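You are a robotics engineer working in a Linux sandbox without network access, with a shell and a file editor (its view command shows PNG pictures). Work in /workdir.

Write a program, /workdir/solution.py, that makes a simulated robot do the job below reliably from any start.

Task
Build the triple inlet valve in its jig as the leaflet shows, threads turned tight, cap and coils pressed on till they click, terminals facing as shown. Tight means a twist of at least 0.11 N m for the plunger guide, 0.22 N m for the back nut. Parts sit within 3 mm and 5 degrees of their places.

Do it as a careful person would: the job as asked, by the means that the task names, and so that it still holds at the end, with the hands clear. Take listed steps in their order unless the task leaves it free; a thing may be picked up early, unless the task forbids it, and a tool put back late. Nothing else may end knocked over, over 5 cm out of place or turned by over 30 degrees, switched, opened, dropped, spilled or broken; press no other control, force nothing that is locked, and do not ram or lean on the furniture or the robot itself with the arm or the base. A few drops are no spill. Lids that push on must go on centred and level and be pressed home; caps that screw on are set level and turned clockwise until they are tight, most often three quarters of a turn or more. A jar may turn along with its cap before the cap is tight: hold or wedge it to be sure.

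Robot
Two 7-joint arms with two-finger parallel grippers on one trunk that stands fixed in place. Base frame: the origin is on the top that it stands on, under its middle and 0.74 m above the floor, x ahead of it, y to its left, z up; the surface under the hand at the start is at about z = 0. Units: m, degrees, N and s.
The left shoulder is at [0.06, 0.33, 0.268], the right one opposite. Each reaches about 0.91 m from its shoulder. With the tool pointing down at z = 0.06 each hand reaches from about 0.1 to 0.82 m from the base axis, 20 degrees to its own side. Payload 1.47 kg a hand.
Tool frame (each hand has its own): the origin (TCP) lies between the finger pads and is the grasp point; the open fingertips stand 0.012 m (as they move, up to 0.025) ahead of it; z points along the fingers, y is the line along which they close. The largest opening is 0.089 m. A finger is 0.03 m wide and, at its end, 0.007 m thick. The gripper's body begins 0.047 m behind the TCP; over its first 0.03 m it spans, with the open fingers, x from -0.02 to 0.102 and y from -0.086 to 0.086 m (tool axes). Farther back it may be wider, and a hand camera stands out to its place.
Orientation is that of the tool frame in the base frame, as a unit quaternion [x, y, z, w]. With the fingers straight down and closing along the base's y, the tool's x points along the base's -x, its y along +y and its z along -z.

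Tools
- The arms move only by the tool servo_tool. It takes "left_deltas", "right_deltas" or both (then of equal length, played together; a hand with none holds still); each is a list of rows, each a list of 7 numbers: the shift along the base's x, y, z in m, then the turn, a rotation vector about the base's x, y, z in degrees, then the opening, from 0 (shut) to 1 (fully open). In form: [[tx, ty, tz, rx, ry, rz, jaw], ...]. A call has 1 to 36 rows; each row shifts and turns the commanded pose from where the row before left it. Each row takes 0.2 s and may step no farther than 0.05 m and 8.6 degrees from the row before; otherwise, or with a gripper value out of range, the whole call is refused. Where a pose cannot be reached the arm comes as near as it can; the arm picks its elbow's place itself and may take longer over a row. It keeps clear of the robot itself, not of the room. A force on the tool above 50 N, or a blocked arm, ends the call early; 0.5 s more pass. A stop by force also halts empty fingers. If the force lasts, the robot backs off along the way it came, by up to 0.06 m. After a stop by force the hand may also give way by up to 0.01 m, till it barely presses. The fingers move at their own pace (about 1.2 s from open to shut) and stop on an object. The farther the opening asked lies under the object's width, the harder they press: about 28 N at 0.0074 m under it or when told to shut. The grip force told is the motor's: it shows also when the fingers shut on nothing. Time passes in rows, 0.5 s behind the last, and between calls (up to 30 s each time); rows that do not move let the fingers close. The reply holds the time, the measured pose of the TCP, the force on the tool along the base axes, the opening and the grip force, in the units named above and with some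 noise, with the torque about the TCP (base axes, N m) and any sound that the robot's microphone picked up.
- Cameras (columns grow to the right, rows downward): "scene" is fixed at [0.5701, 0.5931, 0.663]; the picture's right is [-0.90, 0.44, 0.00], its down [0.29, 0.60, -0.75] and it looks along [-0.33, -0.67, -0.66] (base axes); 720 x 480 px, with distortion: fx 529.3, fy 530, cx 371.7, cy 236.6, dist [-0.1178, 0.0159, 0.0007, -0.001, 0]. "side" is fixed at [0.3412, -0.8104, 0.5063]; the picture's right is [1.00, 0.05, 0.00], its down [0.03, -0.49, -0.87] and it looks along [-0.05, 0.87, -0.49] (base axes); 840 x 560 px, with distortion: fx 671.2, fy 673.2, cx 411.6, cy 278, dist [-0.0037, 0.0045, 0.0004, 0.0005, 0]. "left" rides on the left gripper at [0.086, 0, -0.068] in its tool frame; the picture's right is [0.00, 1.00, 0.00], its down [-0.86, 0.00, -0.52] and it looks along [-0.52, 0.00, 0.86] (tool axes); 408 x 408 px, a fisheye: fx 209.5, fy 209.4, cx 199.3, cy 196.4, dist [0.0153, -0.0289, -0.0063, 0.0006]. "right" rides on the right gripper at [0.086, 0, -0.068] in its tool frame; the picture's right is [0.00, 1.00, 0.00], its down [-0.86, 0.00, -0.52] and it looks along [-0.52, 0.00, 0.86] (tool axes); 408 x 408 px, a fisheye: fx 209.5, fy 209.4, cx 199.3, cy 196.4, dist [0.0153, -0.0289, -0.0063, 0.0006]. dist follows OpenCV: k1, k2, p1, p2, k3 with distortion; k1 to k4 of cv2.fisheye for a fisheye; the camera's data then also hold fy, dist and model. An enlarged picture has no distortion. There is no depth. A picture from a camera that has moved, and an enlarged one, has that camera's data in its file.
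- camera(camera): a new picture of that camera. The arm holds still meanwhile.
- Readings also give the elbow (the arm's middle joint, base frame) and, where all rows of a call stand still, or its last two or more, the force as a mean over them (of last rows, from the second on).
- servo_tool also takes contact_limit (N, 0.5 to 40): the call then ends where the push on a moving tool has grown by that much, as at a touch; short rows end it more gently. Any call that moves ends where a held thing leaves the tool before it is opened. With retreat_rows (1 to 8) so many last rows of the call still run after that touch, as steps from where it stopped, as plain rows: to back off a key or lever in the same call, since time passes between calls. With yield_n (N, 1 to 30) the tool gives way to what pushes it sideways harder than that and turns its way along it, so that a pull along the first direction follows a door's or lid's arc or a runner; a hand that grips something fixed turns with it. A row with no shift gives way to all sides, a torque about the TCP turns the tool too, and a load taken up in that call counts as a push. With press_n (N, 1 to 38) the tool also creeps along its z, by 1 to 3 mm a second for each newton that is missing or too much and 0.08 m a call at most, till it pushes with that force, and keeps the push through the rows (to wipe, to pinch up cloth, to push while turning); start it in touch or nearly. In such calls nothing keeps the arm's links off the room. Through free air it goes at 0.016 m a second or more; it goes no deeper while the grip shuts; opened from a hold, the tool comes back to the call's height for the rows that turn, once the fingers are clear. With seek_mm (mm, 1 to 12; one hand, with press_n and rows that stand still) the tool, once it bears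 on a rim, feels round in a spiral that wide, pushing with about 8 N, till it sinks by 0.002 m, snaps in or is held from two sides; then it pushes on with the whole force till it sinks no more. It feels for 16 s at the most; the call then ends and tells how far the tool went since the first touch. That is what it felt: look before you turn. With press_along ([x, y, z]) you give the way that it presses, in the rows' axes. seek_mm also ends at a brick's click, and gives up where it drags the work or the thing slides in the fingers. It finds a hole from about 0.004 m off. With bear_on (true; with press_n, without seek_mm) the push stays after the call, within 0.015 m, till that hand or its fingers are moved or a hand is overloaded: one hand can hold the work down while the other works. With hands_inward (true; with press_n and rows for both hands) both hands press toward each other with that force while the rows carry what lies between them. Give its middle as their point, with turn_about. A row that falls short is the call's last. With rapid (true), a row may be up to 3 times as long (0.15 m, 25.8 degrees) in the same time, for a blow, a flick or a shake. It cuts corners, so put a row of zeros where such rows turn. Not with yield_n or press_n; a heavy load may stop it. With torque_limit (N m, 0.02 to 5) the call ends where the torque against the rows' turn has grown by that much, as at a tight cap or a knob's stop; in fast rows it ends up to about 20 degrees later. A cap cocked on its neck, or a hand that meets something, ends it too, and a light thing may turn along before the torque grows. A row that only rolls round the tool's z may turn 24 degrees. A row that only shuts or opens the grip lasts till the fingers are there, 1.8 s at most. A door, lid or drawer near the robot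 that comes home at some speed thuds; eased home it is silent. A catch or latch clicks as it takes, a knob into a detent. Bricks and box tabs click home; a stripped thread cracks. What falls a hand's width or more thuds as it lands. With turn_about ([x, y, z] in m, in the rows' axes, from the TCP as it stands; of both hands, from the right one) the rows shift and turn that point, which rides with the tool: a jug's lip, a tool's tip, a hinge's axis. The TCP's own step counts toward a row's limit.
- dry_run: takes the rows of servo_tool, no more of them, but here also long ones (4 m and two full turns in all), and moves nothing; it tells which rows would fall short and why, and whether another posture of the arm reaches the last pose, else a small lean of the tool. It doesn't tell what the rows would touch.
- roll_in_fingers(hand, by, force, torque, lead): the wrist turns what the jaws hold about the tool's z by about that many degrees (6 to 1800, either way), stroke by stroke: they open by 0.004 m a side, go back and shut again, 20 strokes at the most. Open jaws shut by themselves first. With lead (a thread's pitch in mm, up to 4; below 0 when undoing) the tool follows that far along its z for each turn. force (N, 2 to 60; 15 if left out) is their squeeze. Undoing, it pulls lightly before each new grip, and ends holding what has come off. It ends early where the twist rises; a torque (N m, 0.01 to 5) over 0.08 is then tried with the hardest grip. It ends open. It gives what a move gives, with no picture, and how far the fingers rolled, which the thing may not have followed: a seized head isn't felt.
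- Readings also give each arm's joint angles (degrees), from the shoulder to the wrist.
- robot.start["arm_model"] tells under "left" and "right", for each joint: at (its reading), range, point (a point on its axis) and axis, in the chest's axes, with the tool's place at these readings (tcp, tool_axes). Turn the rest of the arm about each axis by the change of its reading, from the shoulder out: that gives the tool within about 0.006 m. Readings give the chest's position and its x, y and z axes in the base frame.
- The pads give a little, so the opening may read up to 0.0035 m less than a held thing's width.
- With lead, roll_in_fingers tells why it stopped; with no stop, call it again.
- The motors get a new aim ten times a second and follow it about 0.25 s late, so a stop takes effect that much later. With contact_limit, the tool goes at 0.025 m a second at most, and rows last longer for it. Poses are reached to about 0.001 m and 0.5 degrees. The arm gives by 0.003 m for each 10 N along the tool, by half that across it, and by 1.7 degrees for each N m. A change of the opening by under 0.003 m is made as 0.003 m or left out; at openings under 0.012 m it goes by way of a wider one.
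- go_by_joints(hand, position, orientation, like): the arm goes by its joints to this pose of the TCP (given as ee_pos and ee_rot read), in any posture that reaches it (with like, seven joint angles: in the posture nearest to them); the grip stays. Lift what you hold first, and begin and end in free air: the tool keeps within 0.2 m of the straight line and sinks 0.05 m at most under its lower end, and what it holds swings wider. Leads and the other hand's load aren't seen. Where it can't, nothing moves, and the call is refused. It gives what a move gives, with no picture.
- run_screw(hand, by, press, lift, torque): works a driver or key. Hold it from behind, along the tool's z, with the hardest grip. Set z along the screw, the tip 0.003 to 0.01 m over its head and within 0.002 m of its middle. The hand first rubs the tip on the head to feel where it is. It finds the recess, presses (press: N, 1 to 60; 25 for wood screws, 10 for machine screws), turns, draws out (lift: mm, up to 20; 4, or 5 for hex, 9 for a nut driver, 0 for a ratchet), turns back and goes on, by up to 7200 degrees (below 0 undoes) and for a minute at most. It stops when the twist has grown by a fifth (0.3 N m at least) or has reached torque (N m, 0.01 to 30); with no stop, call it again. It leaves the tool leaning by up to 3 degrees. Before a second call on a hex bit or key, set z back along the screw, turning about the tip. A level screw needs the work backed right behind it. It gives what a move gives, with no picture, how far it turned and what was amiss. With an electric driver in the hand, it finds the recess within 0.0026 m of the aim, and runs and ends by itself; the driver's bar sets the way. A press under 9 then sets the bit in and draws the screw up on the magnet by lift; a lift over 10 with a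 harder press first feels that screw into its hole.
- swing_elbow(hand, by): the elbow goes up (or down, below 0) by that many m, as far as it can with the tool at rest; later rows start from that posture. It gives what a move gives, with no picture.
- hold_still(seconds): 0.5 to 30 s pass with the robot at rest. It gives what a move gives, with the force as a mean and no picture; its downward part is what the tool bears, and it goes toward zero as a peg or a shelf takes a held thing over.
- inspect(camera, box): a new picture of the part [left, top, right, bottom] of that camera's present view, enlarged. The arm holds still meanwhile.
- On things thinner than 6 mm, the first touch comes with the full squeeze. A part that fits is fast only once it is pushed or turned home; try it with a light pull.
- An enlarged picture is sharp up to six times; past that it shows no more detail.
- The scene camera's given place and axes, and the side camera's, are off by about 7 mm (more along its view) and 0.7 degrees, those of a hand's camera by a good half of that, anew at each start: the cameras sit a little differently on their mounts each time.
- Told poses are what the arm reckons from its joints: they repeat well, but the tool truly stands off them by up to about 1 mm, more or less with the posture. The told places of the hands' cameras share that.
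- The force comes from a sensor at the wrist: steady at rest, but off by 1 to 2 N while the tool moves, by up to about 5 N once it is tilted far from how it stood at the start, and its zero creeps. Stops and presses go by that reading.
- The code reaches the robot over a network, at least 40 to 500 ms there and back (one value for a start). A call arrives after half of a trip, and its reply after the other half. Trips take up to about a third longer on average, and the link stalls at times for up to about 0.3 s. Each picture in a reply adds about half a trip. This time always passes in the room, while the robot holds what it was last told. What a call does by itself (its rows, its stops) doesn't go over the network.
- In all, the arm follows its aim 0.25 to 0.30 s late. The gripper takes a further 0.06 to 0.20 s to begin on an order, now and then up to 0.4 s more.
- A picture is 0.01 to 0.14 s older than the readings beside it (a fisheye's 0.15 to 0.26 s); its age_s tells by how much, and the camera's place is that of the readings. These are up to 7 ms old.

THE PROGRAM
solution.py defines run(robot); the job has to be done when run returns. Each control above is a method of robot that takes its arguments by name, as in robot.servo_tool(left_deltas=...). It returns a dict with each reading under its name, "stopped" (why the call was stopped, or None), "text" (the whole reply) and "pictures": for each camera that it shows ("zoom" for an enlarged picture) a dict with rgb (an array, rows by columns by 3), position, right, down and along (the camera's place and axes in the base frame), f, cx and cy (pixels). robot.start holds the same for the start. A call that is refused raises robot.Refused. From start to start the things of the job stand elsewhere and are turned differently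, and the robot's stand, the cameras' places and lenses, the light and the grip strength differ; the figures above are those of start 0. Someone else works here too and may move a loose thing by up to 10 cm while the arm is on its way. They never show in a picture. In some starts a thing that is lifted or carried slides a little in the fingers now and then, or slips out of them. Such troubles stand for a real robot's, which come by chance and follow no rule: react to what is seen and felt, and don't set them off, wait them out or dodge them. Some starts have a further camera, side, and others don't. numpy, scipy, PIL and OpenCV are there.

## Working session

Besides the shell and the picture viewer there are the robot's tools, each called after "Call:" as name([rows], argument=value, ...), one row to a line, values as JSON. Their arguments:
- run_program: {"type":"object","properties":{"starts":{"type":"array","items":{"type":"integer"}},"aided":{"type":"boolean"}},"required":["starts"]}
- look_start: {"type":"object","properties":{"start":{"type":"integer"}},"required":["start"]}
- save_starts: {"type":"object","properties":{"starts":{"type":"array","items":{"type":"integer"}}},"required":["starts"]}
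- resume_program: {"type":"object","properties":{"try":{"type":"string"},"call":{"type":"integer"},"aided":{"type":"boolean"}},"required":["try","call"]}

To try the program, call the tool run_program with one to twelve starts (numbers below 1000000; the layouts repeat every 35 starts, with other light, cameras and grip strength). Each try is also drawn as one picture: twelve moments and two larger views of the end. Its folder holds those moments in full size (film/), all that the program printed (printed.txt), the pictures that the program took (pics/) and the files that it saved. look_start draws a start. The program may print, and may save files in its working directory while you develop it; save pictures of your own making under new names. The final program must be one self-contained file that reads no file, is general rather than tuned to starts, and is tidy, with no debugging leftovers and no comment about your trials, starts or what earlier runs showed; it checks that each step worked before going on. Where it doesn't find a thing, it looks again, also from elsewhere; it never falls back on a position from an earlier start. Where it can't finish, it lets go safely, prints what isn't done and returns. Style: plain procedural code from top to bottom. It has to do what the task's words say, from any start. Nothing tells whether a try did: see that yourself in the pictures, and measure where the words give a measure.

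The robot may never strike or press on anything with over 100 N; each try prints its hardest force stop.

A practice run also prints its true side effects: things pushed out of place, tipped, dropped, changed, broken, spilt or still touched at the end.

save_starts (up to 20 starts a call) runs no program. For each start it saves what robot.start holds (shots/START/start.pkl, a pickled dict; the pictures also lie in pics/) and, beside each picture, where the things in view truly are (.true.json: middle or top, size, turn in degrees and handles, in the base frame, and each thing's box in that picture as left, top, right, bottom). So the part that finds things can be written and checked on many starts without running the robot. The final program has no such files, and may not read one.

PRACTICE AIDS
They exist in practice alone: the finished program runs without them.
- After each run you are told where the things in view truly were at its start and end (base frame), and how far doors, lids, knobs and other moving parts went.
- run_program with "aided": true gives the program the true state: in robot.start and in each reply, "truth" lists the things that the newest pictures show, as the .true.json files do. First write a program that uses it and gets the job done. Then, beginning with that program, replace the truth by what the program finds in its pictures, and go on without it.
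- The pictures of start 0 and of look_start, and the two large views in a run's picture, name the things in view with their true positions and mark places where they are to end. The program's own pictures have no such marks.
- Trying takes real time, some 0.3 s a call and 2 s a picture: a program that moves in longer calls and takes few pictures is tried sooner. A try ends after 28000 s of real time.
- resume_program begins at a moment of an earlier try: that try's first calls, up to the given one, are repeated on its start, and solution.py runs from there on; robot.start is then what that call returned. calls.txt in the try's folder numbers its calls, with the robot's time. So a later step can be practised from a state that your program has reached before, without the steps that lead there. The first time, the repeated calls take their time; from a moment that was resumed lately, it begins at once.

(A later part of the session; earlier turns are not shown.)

Call:
run_program(starts=[0], aided=true)

```text
start 0: the program ran to its end; ended at 134 s after 89 calls; force stops 0; side effects: none; picture: runs/008_start0/film.png
truly, at the start (base frame, m): triple valve body middle [0.227, 0.007, 0.031], turned 85.0 degrees; valve diaphragm middle [0.184, 0.13, 0.007], turned 35.0 degrees; valve plunger middle [0.166, 0.18, 0.015], turned 13.0 degrees; valve diaphragm middle [0.337, 0.123, 0.007], turned 153.0 degrees; valve plunger middle [0.395, 0.151, 0.015], turned 31.0 degrees; valve diaphragm middle [0.437, 0.106, 0.007], turned 100.0 degrees; valve plunger middle [0.33, -0.216, 0.015], turned -111.0 degrees; valve bracket middle [0.329, -0.311, 0.005], turned 62.0 degrees; flow limiter middle [0.436, -0.276, 0.006], turned -42.0 degrees; basket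 filter middle [0.297, -0.185, 0.012], turned -65.0 degrees; plunger guide middle [0.273, 0.284, 0.015], turned -157.0 degrees; valve coil middle [0.424, -0.207, 0.013], turned 31.0 degrees; plunger guide middle [0.107, 0.234, 0.015], turned -2.0 degrees; valve coil middle [0.117, 0.053, 0.013], turned -148.0 degrees; plunger guide middle [0.397, 0.26, 0.015], turned 114.0 degrees; valve coil middle [0.092, -0.048, 0.013], turned 93.0 degrees
truly, at the end (base frame, m): triple valve body middle [0.227, 0.007, 0.031], turned 85.0 degrees; valve diaphragm middle [0.184, 0.13, 0.007], turned 35.0 degrees; valve plunger middle [0.166, 0.18, 0.015], turned 13.0 degrees; valve diaphragm middle [0.337, 0.123, 0.007], turned 153.0 degrees; valve plunger middle [0.395, 0.151, 0.015], turned 31.0 degrees; valve diaphragm middle [0.437, 0.106, 0.007], turned 100.0 degrees; valve plunger middle [0.33, -0.216, 0.015], turned -111.0 degrees; valve bracket middle [0.329, -0.311, 0.005], turned 62.0 degrees; flow limiter middle [0.436, -0.276, 0.006], turned -42.0 degrees; basket filter middle [0.297, -0.185, 0.012], turned -65.0 degrees; plunger guide middle [0.273, 0.284, 0.015], turned -157.0 degrees; valve coil middle [0.424, -0.207, 0.013], turned 31.0 degrees; plunger guide middle [0.107, 0.234, 0.015], turned -2.0 degrees; valve coil middle [0.117, 0.053, 0.013], turned -148.0 degrees; plunger guide middle [0.397, 0.26, 0.015], turned 114.0 degrees; valve coil middle [0.092, -0.048, 0.013], turned 93.0 degrees
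 [  6.3   3.4 -35.3] err [0.7 0.4 0.1] [-0.501, 0.866, 0.001, -0.001] [38.5, 7.7, 6.6, 127.8, -1.2, 44.7, -74.0]
x cl cmd [  5.8   3.  -35.4] is [  6.2   3.3 -35.3] err [0.4 0.3 0.1] [-0.501, 0.866, 0.001, -0.001] [38.5, 7.7, 6.6, 127.8, -1.2, 44.7, -74.0]
far cmd [  5.8 103.   14.6] is [  5.2 103.7  14.6] err [-0.6  0.7 -0. ] [-0.5, 0.866, -0.001, 0.0] [32.8, -9.3, 1.9, 138.1, 0.5, 51.1, -85.6]
back cmd [  5.8   3.  -35.4] is [  5.9   2.7 -35.4] err [ 0.1 -0.3 -0. ] [-0.5, 0.866, 0.0, 0.0] [37.5, 7.7, 7.7, 127.9, -1.5, 44.6, -73.8]
far cmd [  5.8 103.   14.6] is [  5.3 104.   14.4] err [-0.5  1.  -0.2] [-0.5, 0.866, -0.001, 0.0] [31.8, -9.3, 2.9, 138.2, 0.7, 51.0, -85.8]
back cmd [  5.8   3.  -35.4] is [  5.8   2.9 -36. ] err [ 0.  -0.1 -0.6] [-0.5, 0.866, 0.001, 0.0] [36.5, 7.7, 8.7, 127.9, -1.7, 44.5, -73.7]
far cmd [  5.8 103.   14.6] is [  5.2 103.4  14. ] err [-0.6  0.4 -0.6] [-0.5, 0.866, -0.001, 0.0] [30.8, -9.2, 3.9, 138.2, 1.0, 51.0, -85.9]
back cmd [  5.8   3.  -35.4] is [  6.    3.  -36.3] err [ 0.2 -0.  -0.9] [-0.5, 0.866, 0.001, -0.001] [35.5, 7.8, 9.7, 127.9, -1.9, 44.5, -73.5]
far cmd [  5.8 103.   14.6] is [  5.6 103.6  14.2] err [-0.2  0.6 -0.4] [-0.5, 0.866, -0.001, -0.001] [29.8, -9.2, 4.9, 138.1, 1.1, 51.0, -86.1]
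back cmd [  5.8   3.  -35.4] is [  5.8   3.1 -35.5] err [ 0.   0.1 -0.1] [-0.5, 0.866, 0.001, 0.0] [34.6, 7.7, 10.6, 128.0, -2.0, 44.6, -73.4]
far cmd [  5.8 103.   14.6] is [  6.1 103.6  14.1] err [ 0.3  0.6 -0.5] [-0.5, 0.866, -0.001, 0.0] [28.9, -9.2, 5.7, 138.0, 1.3, 51.0, -86.3]
back cmd [  5.8   3.  -35.4] is [  6.    2.7 -35.6] err [ 0.2 -0.3 -0.2] [-0.501, 0.866, 0.001, 0.0] [33.7, 7.8, 11.5, 127.9, -2.2, 44.5, -73.2]
far cmd [  5.8 103.   14.6] is [  5.5 103.6  14.4] err [-0.3  0.6 -0.2] [-0.5, 0.866, -0.001, 0.0] [33.7, -9.2, 1.0, 138.1, 0.3, 51.1, -85.5]
back cmd [  5.8   3.  -35.4] is [  5.6   2.7 -36.1] err [-0.2 -0.3 -0.7] [-0.499, 0.866, 0.001, 0.0] [38.3, 7.7, 6.9, 128.0, -1.3, 44.4, -74.0]
rot [ 0.   0.2 -0.2] [-0.11  0.03 -0.02]
rot [-0.1 -0.  -0.2] [-0.  -0.   0.1]
rot [-0.2 -0.1 -0.7] [-0.08  0.14 -0.13]
rot [ 0.1  0.2 -0.5] [-0. -0.  0.]
rot [ 0.  -0.3 -0.3] [-0.08  0.14  0.09]
rot [ 0.  -0.  -0.6] [ 0.1   0.06 -0.1 ]
rot [ 0.3  0.2 -0.4] [-0.05  0.25 -0.27]
rot [-0.1 -0.3 -0.5] [0.1  0.06 0.1 ]
gbj 132.2 [-0.1 -0.2 -0.2] [34.8, 3.8, 11.2, 126.2, -1.0, 50.1, -73.2]
gbj 133.3 [-0.1 -0.2 -0.3] [34.8, 3.8, 11.2, 126.1, -1.0, 50.2, -73.2]
gbj 134.3 [-0.1 -0.2 -0.3] [34.8, 3.8, 11.2, 126.1, -1.0, 50.2, -73.2]
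```

```bash
cd /workdir; cat runs/008*/printed.txt | cut -c1-300 | grep -v "^right_\|^left_\|^chest"
```

```text
arrive [-0.1  0.1 -0.2] [0.04 0.16 0.1 ]
x cmd [0.2 0.  0. ] is [ 0.8  0.1 -0.2] err [ 0.6  0.1 -0.2] [-0.501, 0.866, 0.001, -0.001] [39.6, 3.9, 6.2, 126.0, -0.5, 50.3, -73.8]
x cmd [0.4 0.  0. ] is [ 0.9  0.1 -0.2] err [ 0.5  0.1 -0.2] [-0.501, 0.866, 0.001, -0.001] [39.6, 3.9, 6.2, 126.0, -0.5, 50.3, -73.8]
x cmd [0.6 0.  0. ] is [ 0.9 -0.  -0.2] err [ 0.3 -0.  -0.2] [-0.501, 0.866, 0.001, -0.001] [39.6, 3.9, 6.2, 126.0, -0.5, 50.3, -73.8]
x cmd [0.8 0.  0. ] is [ 0.9 -0.  -0.2] err [ 0.1 -0.  -0.2] [-0.501, 0.866, 0.001, -0.001] [39.6, 3.9, 6.2, 126.0, -0.5, 50.3, -73.8]
x cmd [1. 0. 0.] is [ 0.9 -0.  -0.2] err [-0.1 -0.  -0.2] [-0.501, 0.866, 0.001, -0.001] [39.6, 3.9, 6.2, 126.0, -0.5, 50.3, -73.8]
x cmd [1.2 0.  0. ] is [ 0.9 -0.  -0.2] err [-0.3 -0.  -0.2] [-0.501, 0.866, 0.001, -0.001] [39.6, 3.9, 6.2, 126.0, -0.5, 50.3, -73.8]
x cmd [1.4 0.  0. ] is [ 2.3  0.6 -0.3] err [ 0.9  0.6 -0.3] [-0.501, 0.866, 0.001, -0.001] [39.5, 4.0, 6.2, 125.8, -0.5, 50.3, -73.9]
x cmd [1.6 0.  0. ] is [ 2.2  0.5 -0.4] err [ 0.6  0.5 -0.4] [-0.501, 0.866, 0.001, -0.001] [39.5, 4.0, 6.2, 125.8, -0.5, 50.3, -73.9]
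x cmd [1.8 0.  0. ] is [ 2.2  0.5 -0.4] err [ 0.4  0.5 -0.4] [-0.501, 0.866, 0.001, -0.001] [39.5, 4.0, 6.2, 125.8, -0.5, 50.3, -73.9]
x cmd [2. 0. 0.] is [ 2.2  0.5 -0.4] err [ 0.2  0.5 -0.4] [-0.501, 0.866, 0.001, -0.001] [39.5, 4.0, 6.2, 125.8, -0.5, 50.3, -73.9]
x cmd [2.2 0.  0. ] is [ 2.2  0.5 -0.4] err [ 0.   0.5 -0.4] [-0.501, 0.866, 0.001, -0.001] [39.5, 4.0, 6.2, 125.8, -0.5, 50.3, -73.9]
x cmd [2.4 0.  0. ] is [ 2.2  0.5 -0.4] err [-0.2  0.5 -0.4] [-0.501, 0.866, 0.001, -0.001] [39.5, 4.0, 6.2, 125.8, -0.5, 50.3, -73.9]
x cmd [2.6 0.  0. ] is [ 2.9  0.1 -0.4] err [ 0.3  0.1 -0.4] [-0.501, 0.866, 0.001, -0.001] [39.5, 4.2, 6.2, 125.6, -0.5, 50.4, -73.9]
x cmd [2.8 0.  0. ] is [ 2.9  0.1 -0.4] err [ 0.1  0.1 -0.4] [-0.501, 0.866, 0.001, -0.001] [39.5, 4.2, 6.2, 125.6, -0.5, 50.4, -73.9]
y cmd [2.8 0.3 0. ] is [ 2.9  0.1 -0.4] err [ 0.1 -0.2 -0.4] [-0.501, 0.866, 0.001, -0.001] [39.5, 4.2, 6.2, 125.6, -0.5, 50.4, -73.9]
y cmd [2.8 0.6 0. ] is [ 3.7  1.1 -0.4] err [ 0.9  0.5 -0.4] [-0.501, 0.866, 0.001, -0.001] [39.4, 4.1, 6.1, 125.7, -0.5, 50.3, -74.1]
y cmd [2.8 0.9 0. ] is [ 3.7  1.  -0.3] err [ 0.9  0.1 -0.3] [-0.501, 0.866, 0.001, -0.001] [39.4, 4.1, 6.1, 125.7, -0.5, 50.3, -74.1]
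y cmd [2.8 1.2 0. ] is [ 3.6  1.  -0.3] err [ 0.8 -0.2 -0.3] [-0.501, 0.866, 0.001, -0.001] [39.4, 4.1, 6.1, 125.7, -0.5, 50.3, -74.1]
y cmd [2.8 1.5 0. ] is [ 2.5  1.2 -0.3] err [-0.3 -0.3 -0.3] [-0.501, 0.866, 0.001, -0.001] [39.4, 4.0, 6.1, 125.9, -0.5, 50.3, -74.0]
y cmd [2.8 1.8 0. ] is [ 3.1  2.6 -0.5] err [ 0.3  0.8 -0.5] [-0.501, 0.866, 0.001, -0.001] [39.4, 3.9, 6.1, 126.0, -0.5, 50.3, -74.2]
y cmd [2.8 2.1 0. ] is [ 3.   2.5 -0.5] err [ 0.2  0.4 -0.5] [-0.501, 0.866, 0.001, -0.001] [39.4, 3.9, 6.1, 126.0, -0.5, 50.3, -74.2]
y cmd [2.8 2.4 0. ] is [ 3.   2.5 -0.5] err [ 0.2  0.1 -0.5] [-0.501, 0.866, 0.001, -0.001] [39.4, 3.9, 6.1, 126.0, -0.5, 50.3, -74.2]
y cmd [2.8 2.7 0. ] is [ 3.   2.5 -0.5] err [ 0.2 -0.2 -0.5] [-0.501, 0.866, 0.001, -0.001] [39.4, 3.9, 6.1, 126.0, -0.5, 50.3, -74.2]
y cmd [2.8 3.  0. ] is [ 3.6  3.3 -0.4] err [ 0.8  0.3 -0.4] [-0.501, 0.866, 0.001, -0.001] [39.3, 3.9, 6.0, 126.1, -0.4, 50.2, -74.3]
z cmd [ 2.8  3.  -0.3] is [ 3.5  3.2 -0.3] err [0.7 0.2 0. ] [-0.501, 0.866, 0.001, -0.001] [39.3, 3.9, 6.0, 126.1, -0.4, 50.2, -74.3]
z cmd [ 2.8  3.  -0.6] is [ 3.5  3.2 -0.3] err [0.7 0.2 0.3] [-0.501, 0.866, 0.001, -0.001] [39.3, 3.9, 6.0, 126.1, -0.4, 50.2, -74.3]
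z cmd [ 2.8  3.  -0.9] is [ 3.4  3.4 -1.5] err [ 0.6  0.4 -0.6] [-0.501, 0.866, 0.001, -0.001] [39.3, 4.0, 6.0, 126.1, -0.5, 50.1, -74.3]
z cmd [ 2.8  3.  -1.2] is [ 3.4  3.4 -1.4] err [ 0.6  0.4 -0.2] [-0.501, 0.866, 0.001, -0.001] [39.3, 4.0, 6.0, 126.1, -0.5, 50.1, -74.3]
z cmd [ 2.8  3.  -1.5] is [ 3.4  3.4 -1.4] err [0.6 0.4 0.1] [-0.501, 0.866, 0.001, -0.001] [39.3, 4.0, 6.0, 126.1, -0.5, 50.1, -74.3]
z cmd [ 2.8  3.  -1.8] is [ 3.4  3.4 -1.4] err [0.6 0.4 0.4] [-0.501, 0.866, 0.001, -0.001] [39.3, 4.0, 6.0, 126.1, -0.5, 50.1, -74.3]
z cmd [ 2.8  3.  -2.1] is [ 3.4  3.4 -2.6] err [ 0.6  0.4 -0.5] [-0.501, 0.866, 0.001, -0.001] [39.3, 4.1, 6.0, 126.2, -0.5, 49.9, -74.3]
z cmd [ 2.8  3.  -2.4] is [ 3.4  3.4 -2.5] err [ 0.6  0.4 -0.1] [-0.501, 0.866, 0.001, -0.001] [39.3, 4.0, 6.0, 126.2, -0.5, 49.9, -74.3]
bounce cmd [ 2.8  3.  -2.4] is [ 3.3  3.5 -2.5] err [ 0.5  0.5 -0.1] [-0.501, 0.866, 0.001, -0.001] [39.2, 4.0, 6.1, 126.3, -0.5, 49.9, -74.3]
bounce cmd [ 2.8  3.  -2.4] is [ 3.1  3.7 -2.5] err [ 0.3  0.7 -0.1] [-0.501, 0.866, 0.001, -0.001] [39.2, 4.0, 6.1, 126.3, -0.5, 49.9, -74.3]
bounce cmd [ 2.8  3.  -2.4] is [ 3.2  3.7 -2.2] err [0.4 0.7 0.2] [-0.501, 0.866, 0.001, -0.001] [39.2, 4.0, 6.1, 126.2, -0.5, 50.0, -74.3]
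bounce cmd [ 2.8  3.  -2.4] is [ 3.3  3.7 -2.1] err [0.5 0.7 0.3] [-0.501, 0.866, 0.001, -0.001] [39.2, 4.0, 6.2, 126.2, -0.5, 50.0, -74.3]
bounce cmd [ 2.8  3.  -2.4] is [ 3.   3.1 -2.9] err [ 0.2  0.1 -0.5] [-0.501, 0.866, 0.001, -0.001] [39.2, 4.0, 6.2, 126.3, -0.5, 49.9, -74.2]
bounce cmd [ 2.8  3.  -2.4] is [ 3.1  3.  -3. ] err [ 0.3  0.  -0.6] [-0.501, 0.866, 0.001, -0.001] [39.1, 4.1, 6.3, 126.3, -0.5, 49.9, -74.2]
bounce x cmd [ 3.   3.  -2.4] is [ 3.2  2.9 -3. ] err [ 0.2 -0.1 -0.6] [-0.501, 0.866, 0.001, -0.001] [39.1, 4.1, 6.3, 126.2, -0.5, 49.9, -74.2]
bounce x cmd [ 3.2  3.  -2.4] is [ 3.2  2.8 -2. ] err [ 0.  -0.2  0.4] [-0.501, 0.866, 0.001, 0.0] [39.1, 4.0, 6.3, 126.2, -0.5, 50.0, -74.2]
bounce x cmd [ 3.4  3.  -2.4] is [ 3.4  2.8 -3.1] err [ 0.  -0.2 -0.7] [-0.501, 0.866, 0.001, -0.001] [39.0, 4.2, 6.4, 126.2, -0.5, 49.9, -74.2]
bounce x cmd [ 3.6  3.  -2.4] is [ 3.6  2.8 -3.1] err [ 0.  -0.2 -0.7] [-0.501, 0.866, 0.001, -0.001] [39.0, 4.2, 6.4, 126.2, -0.5, 49.9, -74.2]
bounce x cmd [ 3.8  3.  -2.4] is [ 4.4  3.6 -3.1] err [ 0.6  0.6 -0.7] [-0.501, 0.866, 0.001, -0.001] [38.9, 4.2, 6.4, 126.2, -0.5, 49.8, -74.3]
bounce x cmd [ 4.   3.  -2.4] is [ 4.3  3.3 -2.3] err [0.3 0.3 0.1] [-0.501, 0.866, 0.001, -0.001] [38.9, 4.1, 6.4, 126.1, -0.5, 50.0, -74.3]
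bounce x cmd [ 4.2  3.  -2.4] is [ 4.6  3.  -2.6] err [ 0.4  0.  -0.2] [-0.501, 0.866, 0.001, -0.001] [38.8, 4.2, 6.4, 126.0, -0.5, 49.9, -74.3]
bounce x cmd [ 4.4  3.  -2.4] is [ 4.5  3.1 -2.6] err [ 0.1  0.1 -0.2] [-0.501, 0.866, 0.001, -0.001] [38.8, 4.2, 6.5, 126.0, -0.5, 49.9, -74.3]
bounce x cmd [ 4.6  3.  -2.4] is [ 4.6  3.  -2.5] err [ 0.   0.  -0.1] [-0.501, 0.866, 0.001, -0.001] [38.8, 4.2, 6.5, 126.0, -0.5, 50.0, -74.3]
bounce x cmd [ 4.8  3.  -2.4] is [ 5.   3.  -2.4] err [ 0.2  0.  -0. ] [-0.501, 0.866, 0.001, -0.001] [38.7, 4.3, 6.5, 125.9, -0.6, 50.0, -74.3]
down cmd [ 4.8  3.  -5.4] is [ 4.9  2.9 -5.8] err [ 0.1 -0.1 -0.4] [-0.501, 0.866, 0.001, -0.001] [38.7, 4.6, 6.5, 126.1, -0.6, 49.5, -74.3]
down cmd [ 4.8  3.  -8.4] is [ 5.2  2.8 -9.1] err [ 0.4 -0.2 -0.7] [-0.501, 0.866, 0.001, -0.001] [38.7, 4.9, 6.5, 126.3, -0.7, 48.9, -74.2]
down cmd [  4.8   3.  -11.4] is [  5.1   2.9 -11.6] err [ 0.3 -0.1 -0.2] [-0.501, 0.866, 0.001, -0.001] [38.7, 5.1, 6.6, 126.5, -0.7, 48.5, -74.2]
down cmd [  4.8   3.  -14.4] is [  5.    2.9 -14.5] err [ 0.2 -0.1 -0.1] [-0.501, 0.866, 0.001, -0.001] [38.7, 5.5, 6.6, 126.7, -0.8, 48.0, -74.2]
down cmd [  4.8   3.  -17.4] is [  5.1   3.1 -17.2] err [0.3 0.1 0.2] [-0.501, 0.866, 0.001, -0.001] [38.7, 5.7, 6.6, 126.9, -0.8, 47.6, -74.1]
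down cmd [  4.8   3.  -20.4] is [  5.2   2.8 -20.6] err [ 0.4 -0.2 -0.2] [-0.501, 0.866, 0.001, -0.001] [38.7, 6.1, 6.6, 127.1, -0.9, 47.1, -74.1]
down cl cmd [  4.8   3.  -23.4] is [  5.    2.8 -23.9] err [ 0.2 -0.2 -0.5] [-0.501, 0.866, 0.001, -0.001] [38.7, 6.4, 6.6, 127.3, -0.9, 46.5, -74.0]
down cl cmd [  4.8   3.  -26.4] is [  5.    2.9 -27.2] err [ 0.2 -0.1 -0.8] [-0.501, 0.866, 0.001, -0.001] [38.7, 6.7, 6.6, 127.5, -1.0, 46.1, -74.0]
down cl cmd [  4.8   3.  -29.4] is [  4.8   2.8 -30.3] err [ 0.  -0.2 -0.9] [-0.501, 0.866, 0.001, -0.001] [38.6, 7.0, 6.6, 127.7, -1.1, 45.5, -74.0]
down cl cmd [  4.8   3.  -32.4] is [  5.2   2.8 -32.2] err [ 0.4 -0.2  0.2] [-0.501, 0.866, 0.001, -0.001] [38.6, 7.3, 6.6, 127.8, -1.1, 45.2, -73.9]
down cl cmd [  4.8   3.  -35.4] is [  5.1   3.  -35.4] err [ 0.3  0.  -0. ] [-0.501, 0.866, 0.001, -0.001] [38.6, 7.6, 6.6, 128.0, -1.2, 44.7, -73.9]
x cl cmd [  5.    3.  -35.4] is [  5.1   3.  -35.2] err [0.1 0.  0.2] [-0.501, 0.866, 0.001, -0.001] [38.6, 7.6, 6.6, 128.0, -1.2, 44.7, -73.9]
x cl cmd [  5.2   3.  -35.4] is [  5.1   2.9 -35.2] err [-0.1 -0.1  0.2] [-0.501, 0.866, 0.001, -0.001] [38.6, 7.6, 6.6, 128.0, -1.2, 44.7, -73.9]
x cl cmd [  5.4   3.  -35.4] is [  5.1   2.9 -35.2] err [-0.3 -0.1  0.2] [-0.501, 0.866, 0.001, -0.001] [38.6, 7.6, 6.6, 128.0, -1.2, 44.7, -73.9]
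x cl cmd [  5.6   3.  -35.4] is [  6.3   3.4 -35.3] err [0.7 0.4 0.1] [-0.501, 0.866, 0.001, -0.001] [38.5, 7.7, 6.6, 127.8, -1.2, 44.7, -74.0]
x cl cmd [  5.8   3.  -35.4] is [  6.2   3.3 -35.3] err [0.4 0.3 0.1] [-0.501, 0.866, 0.001, -0.001] [38.5, 7.7, 6.6, 127.8, -1.2, 44.7, -74.0]
far cmd [  5.8 103.   14.6] is [  5.2 103.7  14.6] err [-0.6  0.7 -0. ] [-0.5, 0.866, -0.001, 0.0] [32.8, -9.3, 1.9, 138.1, 0.5, 51.1, -85.6]
back cmd [  5.8   3.  -35.4] is [  5.9   2.7 -35.4] err [ 0.1 -0.3 -0. ] [-0.5, 0.866, 0.0, 0.0] [37.5, 7.7, 7.7, 127.9, -1.5, 44.6, -73.8]
far cmd [  5.8 103.   14.6] is [  5.3 104.   14.4] err [-0.5  1.  -0.2] [-0.5, 0.866, -0.001, 0.0] [31.8, -9.3, 2.9, 138.2, 0.7, 51.0, -85.8]
back cmd [  5.8   3.  -35.4] is [  5.8   2.9 -36. ] err [ 0.  -0.1 -0.6] [-0.5, 0.866, 0.001, 0.0] [36.5, 7.7, 8.7, 127.9, -1.7, 44.5, -73.7]
far cmd [  5.8 103.   14.6] is [  5.2 103.4  14. ] err [-0.6  0.4 -0.6] [-0.5, 0.866, -0.001, 0.0] [30.8, -9.2, 3.9, 138.2, 1.0, 51.0, -85.9]
back cmd [  5.8   3.  -35.4] is [  6.    3.  -36.3] err [ 0.2 -0.  -0.9] [-0.5, 0.866, 0.001, -0.001] [35.5, 7.8, 9.7, 127.9, -1.9, 44.5, -73.5]
far cmd [  5.8 103.   14.6] is [  5.6 103.6  14.2] err [-0.2  0.6 -0.4] [-0.5, 0.866, -0.001, -0.001] [29.8, -9.2, 4.9, 138.1, 1.1, 51.0, -86.1]
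back cmd [  5.8   3.  -35.4] is [  5.8   3.1 -35.5] err [ 0.   0.1 -0.1] [-0.5, 0.866, 0.001, 0.0] [34.6, 7.7, 10.6, 128.0, -2.0, 44.6, -73.4]
far cmd [  5.8 103.   14.6] is [  6.1 103.6  14.1] err [ 0.3  0.6 -0.5] [-0.5, 0.866, -0.001, 0.0] [28.9, -9.2, 5.7, 138.0, 1.3, 51.0, -86.3]
back cmd [  5.8   3.  -35.4] is [  6.    2.7 -35.6] err [ 0.2 -0.3 -0.2] [-0.501, 0.866, 0.001, 0.0] [33.7, 7.8, 11.5, 127.9, -2.2, 44.5, -73.2]
far cmd [  5.8 103.   14.6] is [  5.5 103.6  14.4] err [-0.3  0.6 -0.2] [-0.5, 0.866, -0.001, 0.0] [33.7, -9.2, 1.0, 138.1, 0.3, 51.1, -85.5]
back cmd [  5.8   3.  -35.4] is [  5.6   2.7 -36.1] err [-0.2 -0.3 -0.7] [-0.499, 0.866, 0.001, 0.0] [38.3, 7.7, 6.9, 128.0, -1.3, 44.4, -74.0]
rot [ 0.   0.2 -0.2] [-0.11  0.03 -0.02]
rot [-0.1 -0.  -0.2] [-0.  -0.   0.1]
rot [-0.2 -0.1 -0.7] [-0.08  0.14 -0.13]
rot [ 0.1  0.2 -0.5] [-0. -0.  0.]
rot [ 0.  -0.3 -0.3] [-0.08  0.14  0.09]
rot [ 0.  -0.  -0.6] [ 0.1   0.06 -0.1 ]
rot [ 0.3  0.2 -0.4] [-0.05  0.25 -0.27]
rot [-0.1 -0.3 -0.5] [0.1  0.06 0.1 ]
gbj 132.2 [-0.1 -0.2 -0.2] [34.8, 3.8, 11.2, 126.2, -1.0, 50.1, -73.2]
gbj 133.3 [-0.1 -0.2 -0.3] [34.8, 3.8, 11.2, 126.1, -1.0, 50.2, -73.2]
gbj 134.3 [-0.1 -0.2 -0.3] [34.8, 3.8, 11.2, 126.1, -1.0, 50.2, -73.2]
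```

```bash
cd /workdir; cat > dev/util.py <<'E'
import pickle,cv2,numpy as np
def tile(ims,out,cols=4,w=480,labels=None):
    r=[]
    for k,i in enumerate(ims):
        i=np.ascontiguousarray(i[...,::-1]) if i.ndim==3 else cv2.cvtColor(i,cv2.COLOR_GRAY2BGR)
        i=cv2.resize(i,(w,int(w*ims[0].shape[0]/ims[0].shape[1])),interpolation=cv2.INTER_AREA if i.shape[1]>w else cv2.INTER_CUBIC)
        cv2.putText(i,str(labels[k] if labels else k),(4,14),0,0.5,(0,255,255),1); r.append(i)
    while len(r)%cols: r.append(np.zeros_like(r[0]))
    cv2.imwrite(out,np.vstack([np.hstack(r[i:i+cols]) for i in range(0,len(r),cols)]))
def load(run):
    import glob
    return pickle.load(open(glob.glob(f'/workdir/runs/{run}*/log.pkl')[0],'rb'))
E
python3 - <<'E'
import sys; sys.path.insert(0,'dev')
from util import *
L=load('007')
ix=[i for i,z in enumerate(L) if z['tag'] in('body','inlet','cup')]
tile([L[i]['rgb'] for i in ix],'dev/a.png',6,330,ix)
ix=[i for i,z in enumerate(L) if z['tag'] in('dia','plunger','guide','pole','base','cap')]
tile([L[i]['rgb'] for i in ix],'dev/b.png',6,330,ix)
print([(i,z['tag']) for i,z in enumerate(L)])
E
```

```text
[(0, 'jig'), (1, 'jig'), (2, 'jig'), (3, 'jig'), (4, 'jig'), (5, 'jig'), (6, 'jig'), (7, 'jig'), (8, 'jig'), (9, 'jig'), (10, 'jig'), (11, 'jig'), (12, 'jig'), (13, 'jig'), (14, 'jig'), (15, 'jig'), (16, 'jig'), (17, 'jig'), (18, 'jig'), (19, 'jig'), (20, 'jig'), (21, 'jig'), (22, 'jig'), (23, 'jig'), (24, 'jig'), (25, 'jig'), (26, 'body'), (27, 'inlet'), (28, 'cup'), (29, 'body'), (30, 'inlet'), (31, 'cup'), (32, 'body'), (33, 'inlet'), (34, 'cup'), (35, 'body'), (36, 'inlet'), (37, 'cup'), (38, 'body'), (39, 'inlet'), (40, 'cup'), (41, 'body'), (42, 'inlet'), (43, 'cup'), (44, 'body'), (45, 'inlet'), (46, 'cup'), (47, 'dia'), (48, 'dia'),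 (49, 'dia'), (50, 'dia'), (51, 'plunger'), (52, 'plunger'), (53, 'plunger'), (54, 'plunger'), (55, 'guide'), (56, 'guide'), (57, 'guide'), (58, 'guide'), (59, 'bar'), (60, 'bar'), (61, 'bar'), (62, 'bar'), (63, 'pole'), (64, 'pole'), (65, 'pole'), (66, 'base'), (67, 'coil'), (68, 'coil'), (69, 'coil'), (70, 'coil'), (71, 'lim'), (72, 'lim'), (73, 'lim'), (74, 'lim'), (75, 'bracket'), (76, 'bracket'), (77, 'bracket'), (78, 'bracket'), (79, 'filter'), (80, 'filter'), (81, 'filter'), (82, 'filter'), (83, 'nut'), (84, 'nut'), (85, 'nut'), (86, 'nut'), (87, 'cap'), (88, 'cap'), (89, 'cap')]
```

View /workdir/dev/a.png

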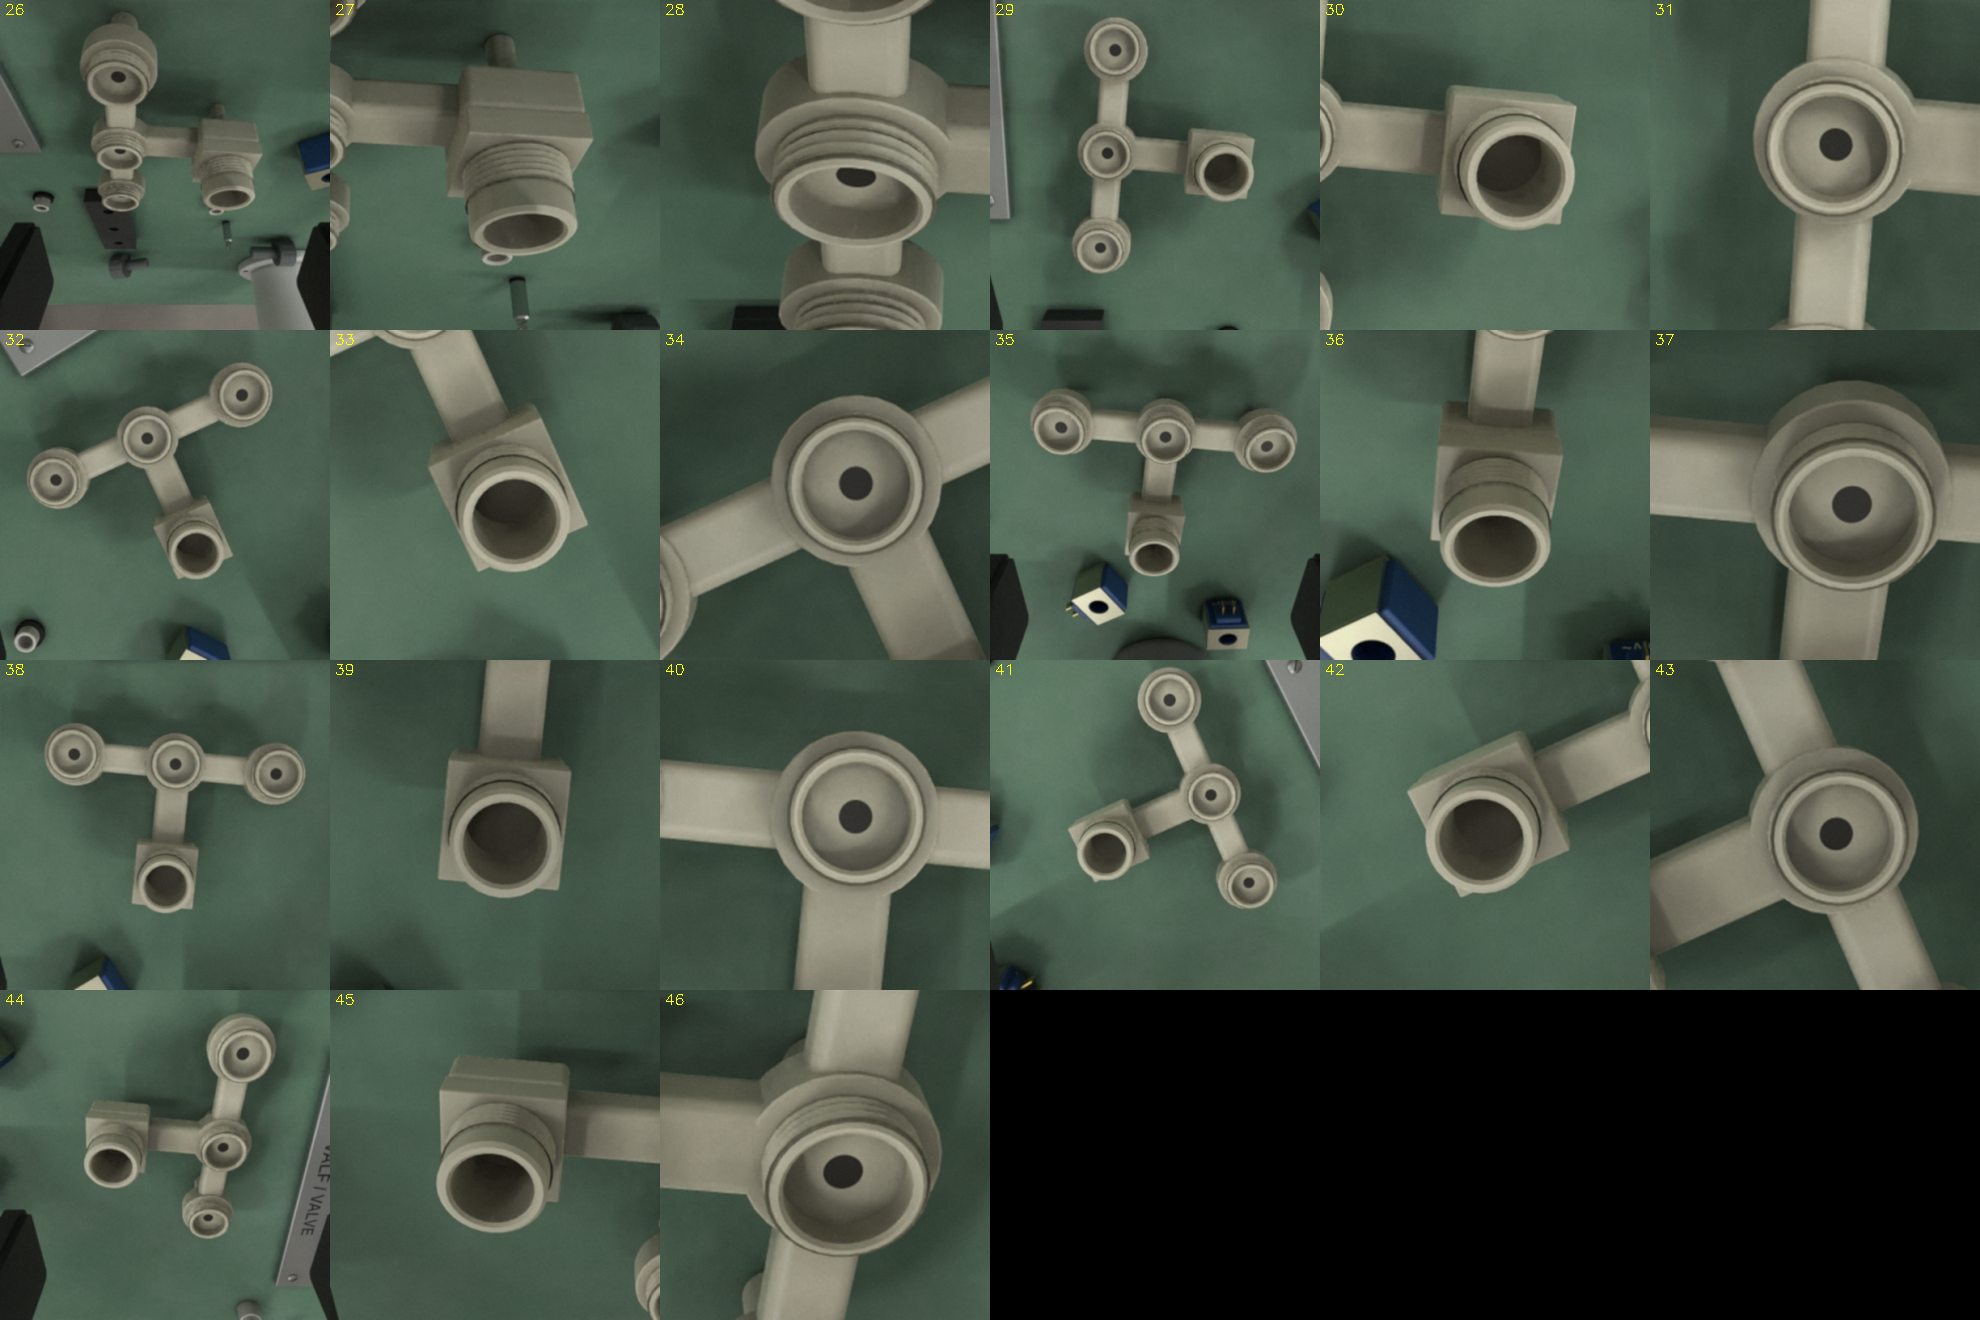

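View /workdir/dev/b.png

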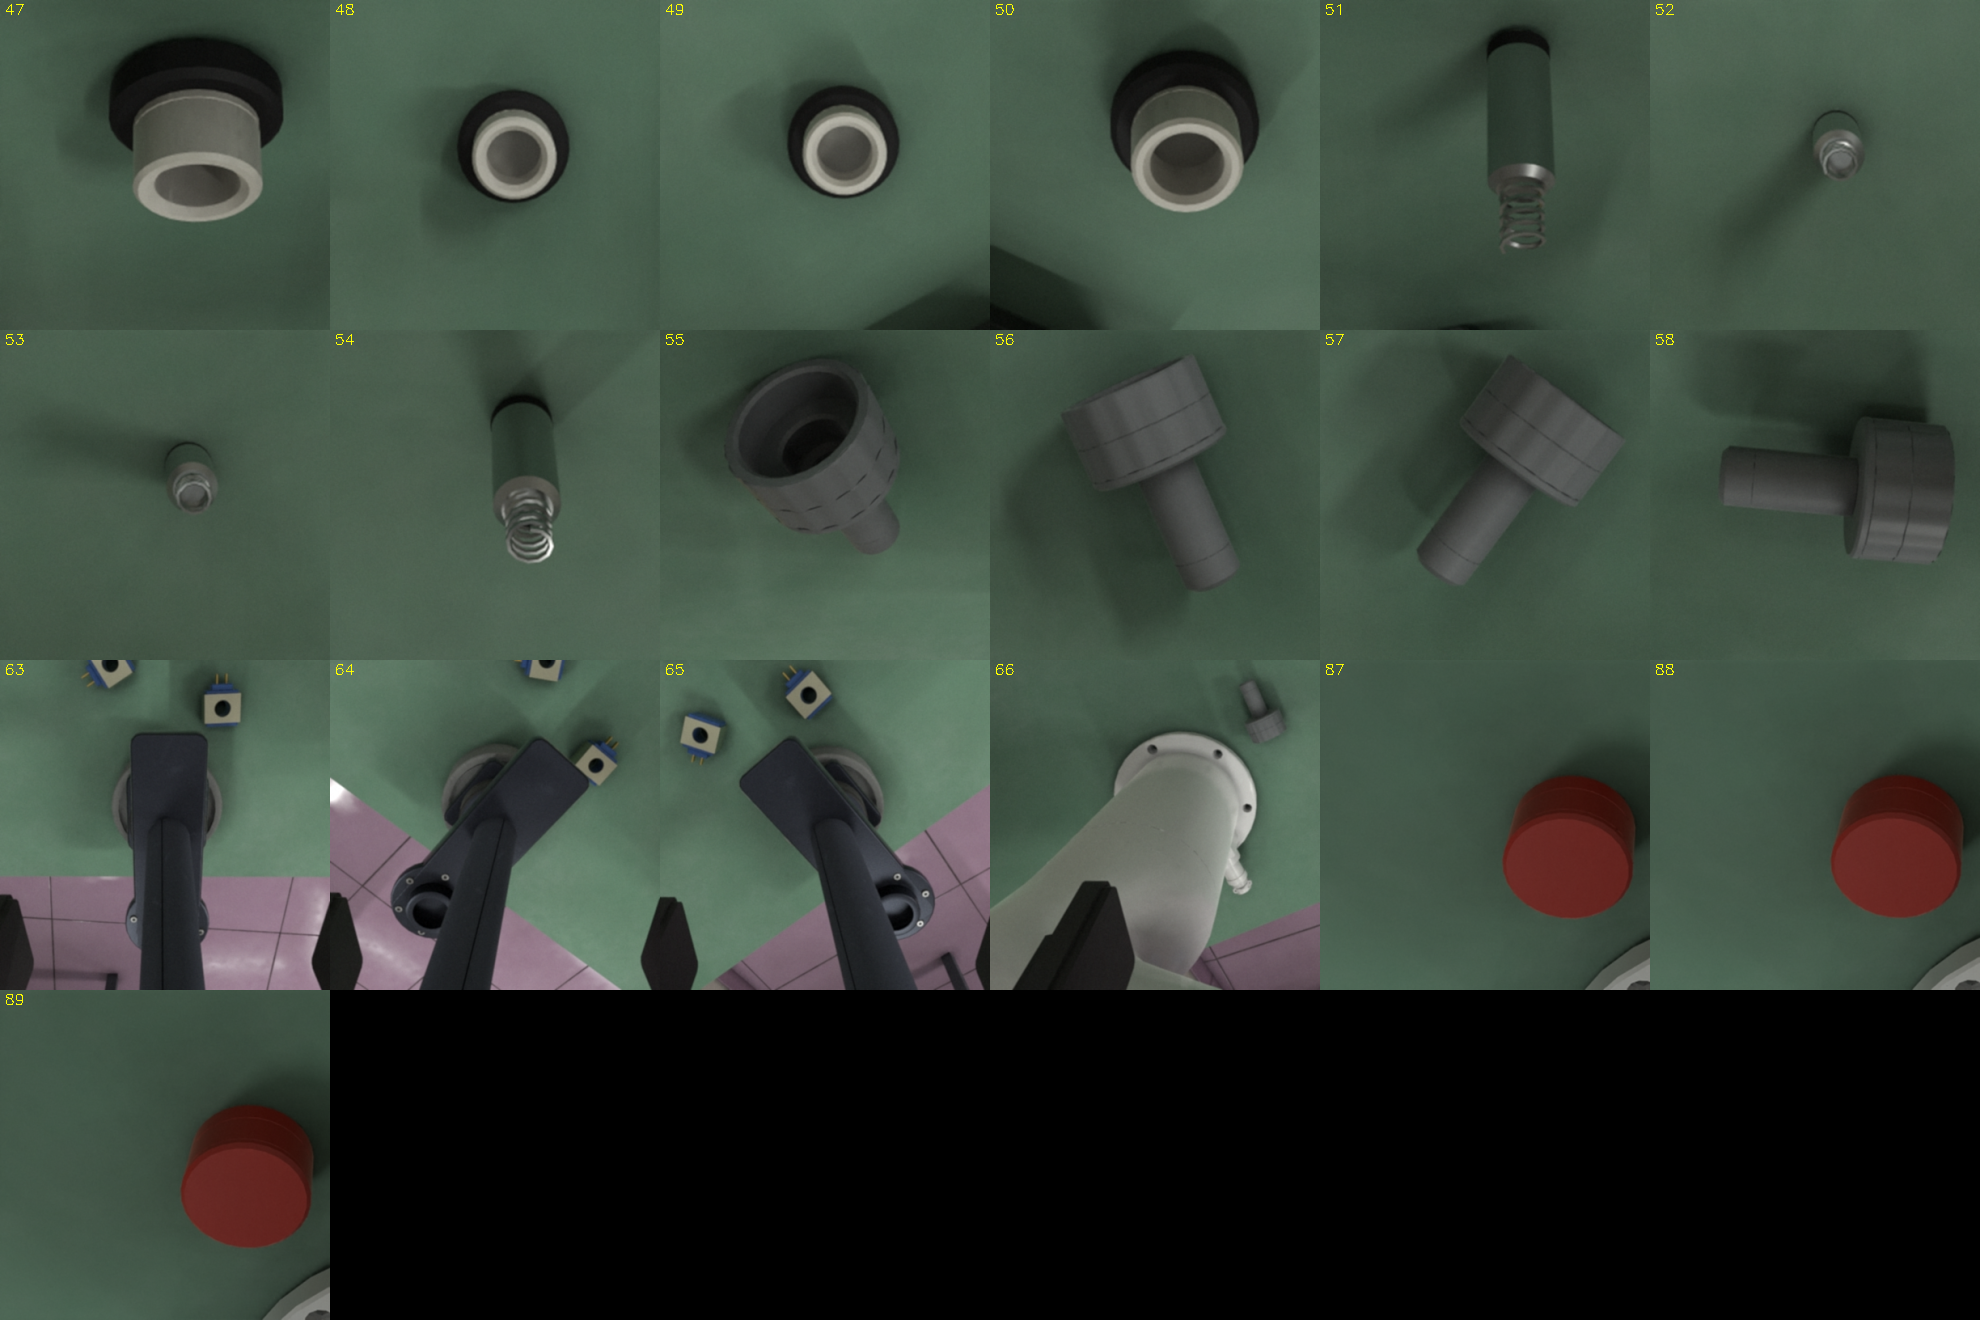

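```bash
cd /workdir; cat > dev/cal0.py <<'E'
import sys; sys.path.insert(0,'/workdir/dev')
from util import *
from scipy.spatial.transform import Rotation as Rot
from scipy.optimize import least_squares
L=load('007')
def cam(z,c=np.zeros(6)):
    A=np.column_stack([z['right'],z['down'],z['along']]).astype(float)
    u,_,vt=np.linalg.svd(A); A=u@vt
    return np.array(z['position'])+A@c[:3], A@Rot.from_rotvec(c[3:6]).as_matrix()
def proj(z,P,c=np.zeros(6)):
    p,A=cam(z,c); q=(np.array(P)-p)@A
    return q[...,:2]/q[...,2:]*z['f']+[z['cx'],z['cy']]
def back(z,uv,h,c=np.zeros(6)):
    p,A=cam(z,c); d=A@np.array([(uv[0]-z['cx'])/z['f'],(uv[1]-z['cy'])/z['f'],1]); return p+d*(h-p[2])/d[2]
def ring(z,P,r,c):
    g=cv2.GaussianBlur(z['rgb'].astype(np.float32).mean(2),(0,0),0.7)
    from scipy.ndimage import map_coordinates
    a=np.arange(36)*np.pi/18; D=np.c_[np.cos(a),np.sin(a),0*a]; P=np.array(P,float)
    for rng in (0.6,0.4,0.25):
        rr=r*(1+np.linspace(-rng,rng,61))
        uv=proj(z,P+rr[None,:,None]*D[:,None],c)
        if uv.min()<1 or uv.max()>406: return None
        v=map_coordinates(g,[uv[...,1],uv[...,0]],order=3); d=np.gradient(v,axis=1); k=d.argmax(1); R=rr[k]
        s=least_squares(lambda x:(R-x[0]-D[:,:2]@x[1:])*1e4,[r,0,0],loss='cauchy').x
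        P[:2]+=s[1:]
    return proj(z,P,c),s[0]
if __name__=='__main__':
    z=L[5]
    g=cv2.GaussianBlur(z['rgb'].mean(2),(0,0),1)
    for i in (4,5,16,17,29,38):
        z=L[i]; g=cv2.GaussianBlur(z['rgb'].mean(2).astype(np.float32),(0,0),1); m=(g<0.6*cv2.medianBlur(g.astype(np.uint8),61)).astype(np.uint8)
        n,l,st,ce=cv2.connectedComponentsWithStats(m)
        print(i,[(np.round(back(z,ce[k],0.03),4).tolist(),int(st[k,4])) for k in range(1,n) if 40<st[k,4]<1500])
E
python3 dev/cal0.py
```

```text
4 [([0.4293, -0.1227, 0.03], 176), ([0.3664, -0.1157, 0.03], 165), ([0.3498, -0.1026, 0.03], 601), ([0.4293, -0.0826, 0.03], 120), ([0.3658, -0.0691, 0.03], 77), ([0.3658, -0.0398, 0.03], 107), ([0.35, -0.0526, 0.03], 379), ([0.4046, -0.0533, 0.03], 206), ([0.4295, -0.0287, 0.03], 169), ([0.3501, -0.0029, 0.03], 248), ([0.4774, 0.0187, 0.03], 571), ([0.2757, 0.0176, 0.03], 462), ([0.2538, 0.0476, 0.03], 46), ([0.4258, 0.0639, 0.03], 171), ([0.3011, 0.0856, 0.03], 522), ([0.3425, 0.079, 0.03], 159), ([0.2864, 0.1011, 0.03], 47), ([0.5461, 0.1704, 0.03], 71)]
5 [([0.331, -0.0922, 0.03], 78), ([0.3312, -0.0874, 0.03], 210), ([0.4287, -0.0835, 0.03], 42), ([0.3302, -0.0801, 0.03], 162), ([0.3308, -0.0742, 0.03], 218), ([0.3312, -0.0676, 0.03], 170), ([0.3311, -0.0595, 0.03], 70), ([0.35, -0.0526, 0.03], 1258), ([0.4046, -0.0533, 0.03], 675), ([0.3317, -0.051, 0.03], 125), ([0.3302, -0.0441, 0.03], 92), ([0.3309, -0.038, 0.03], 140), ([0.4291, -0.025, 0.03], 117), ([0.3312, -0.0315, 0.03], 106), ([0.4292, -0.0065, 0.03], 67), ([0.3502, -0.0029, 0.03], 841), ([0.4251, 0.0635, 0.03], 529), ([0.3023, 0.0695, 0.03], 80)]
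16 [([0.3533, 0.0555, 0.03], 357), ([0.4356, 0.0307, 0.03], 247), ([0.3529, 0.0233, 0.03], 322), ([0.3573, 0.0014, 0.03], 415), ([0.4357, -0.0116, 0.03], 93), ([0.2756, -0.023, 0.03], 72), ([0.411, -0.0246, 0.03], 71), ([0.3573, -0.0485, 0.03], 272), ([0.4118, -0.0478, 0.03], 130), ([0.4355, -0.0624, 0.03], 67), ([0.2852, -0.09, 0.03], 958), ([0.4929, -0.0773, 0.03], 499), ([0.357, -0.0984, 0.03], 177), ([0.4866, -0.128, 0.03], 95), ([0.2987, -0.1294, 0.03], 47), ([0.4151, -0.1586, 0.03], 824), ([0.3409, -0.1705, 0.03], 53), ([0.2305, -0.1815, 0.03], 48), ([0.4215, -0.1929, 0.03], 87), ([0.2225, -0.2208, 0.03], 234), ([0.4303, -0.22, 0.03], 168), ([0.3542, -0.2238, 0.03], 276), ([0.2098, -0.2296, 0.03], 67), ([0.2758, -0.2387, 0.03], 48)]
17 [([0.3488, 0.022, 0.03], 407), ([0.3573, 0.0014, 0.03], 1398), ([0.3373, -0.0011, 0.03], 159), ([0.3371, -0.0078, 0.03], 175), ([0.3365, -0.0137, 0.03], 113), ([0.3379, -0.0206, 0.03], 122), ([0.3373, -0.0293, 0.03], 41), ([0.3373, -0.0372, 0.03], 99), ([0.3371, -0.044, 0.03], 116), ([0.3572, -0.0485, 0.03], 913), ([0.4118, -0.0478, 0.03], 468), ([0.3364, -0.0498, 0.03], 72), ([0.3373, -0.057, 0.03], 78), ([0.4353, -0.0792, 0.03], 311), ([0.3372, -0.0634, 0.03], 98), ([0.3003, -0.0785, 0.03], 206), ([0.3572, -0.0983, 0.03], 623)]
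29 [([0.2452, -0.0477, 0.03], 144), ([0.2364, -0.0097, 0.03], 222), ([0.2424, 0.004, 0.03], 83), ([0.2501, 0.0037, 0.03], 125), ([0.1903, 0.0127, 0.03], 1291), ([0.242, 0.0198, 0.03], 58), ([0.2609, 0.0357, 0.03], 54), ([0.2437, 0.0362, 0.03], 43), ([0.2549, 0.0551, 0.03], 105), ([0.3148, 0.0797, 0.03], 90), ([0.2705, 0.0941, 0.03], 923), ([0.1854, 0.1023, 0.03], 119)]
38 [([0.2665, 0.0345, 0.03], 54), ([0.2598, 0.0517, 0.03], 125), ([0.2549, 0.0004, 0.03], 120), ([0.2501, -0.051, 0.03], 126), ([0.2466, 0.0164, 0.03], 116), ([0.2424, -0.0117, 0.03], 173), ([0.1967, 0.0089, 0.03], 480), ([0.1438, 0.0923, 0.03], 114), ([0.1472, 0.0504, 0.03], 112)]
```

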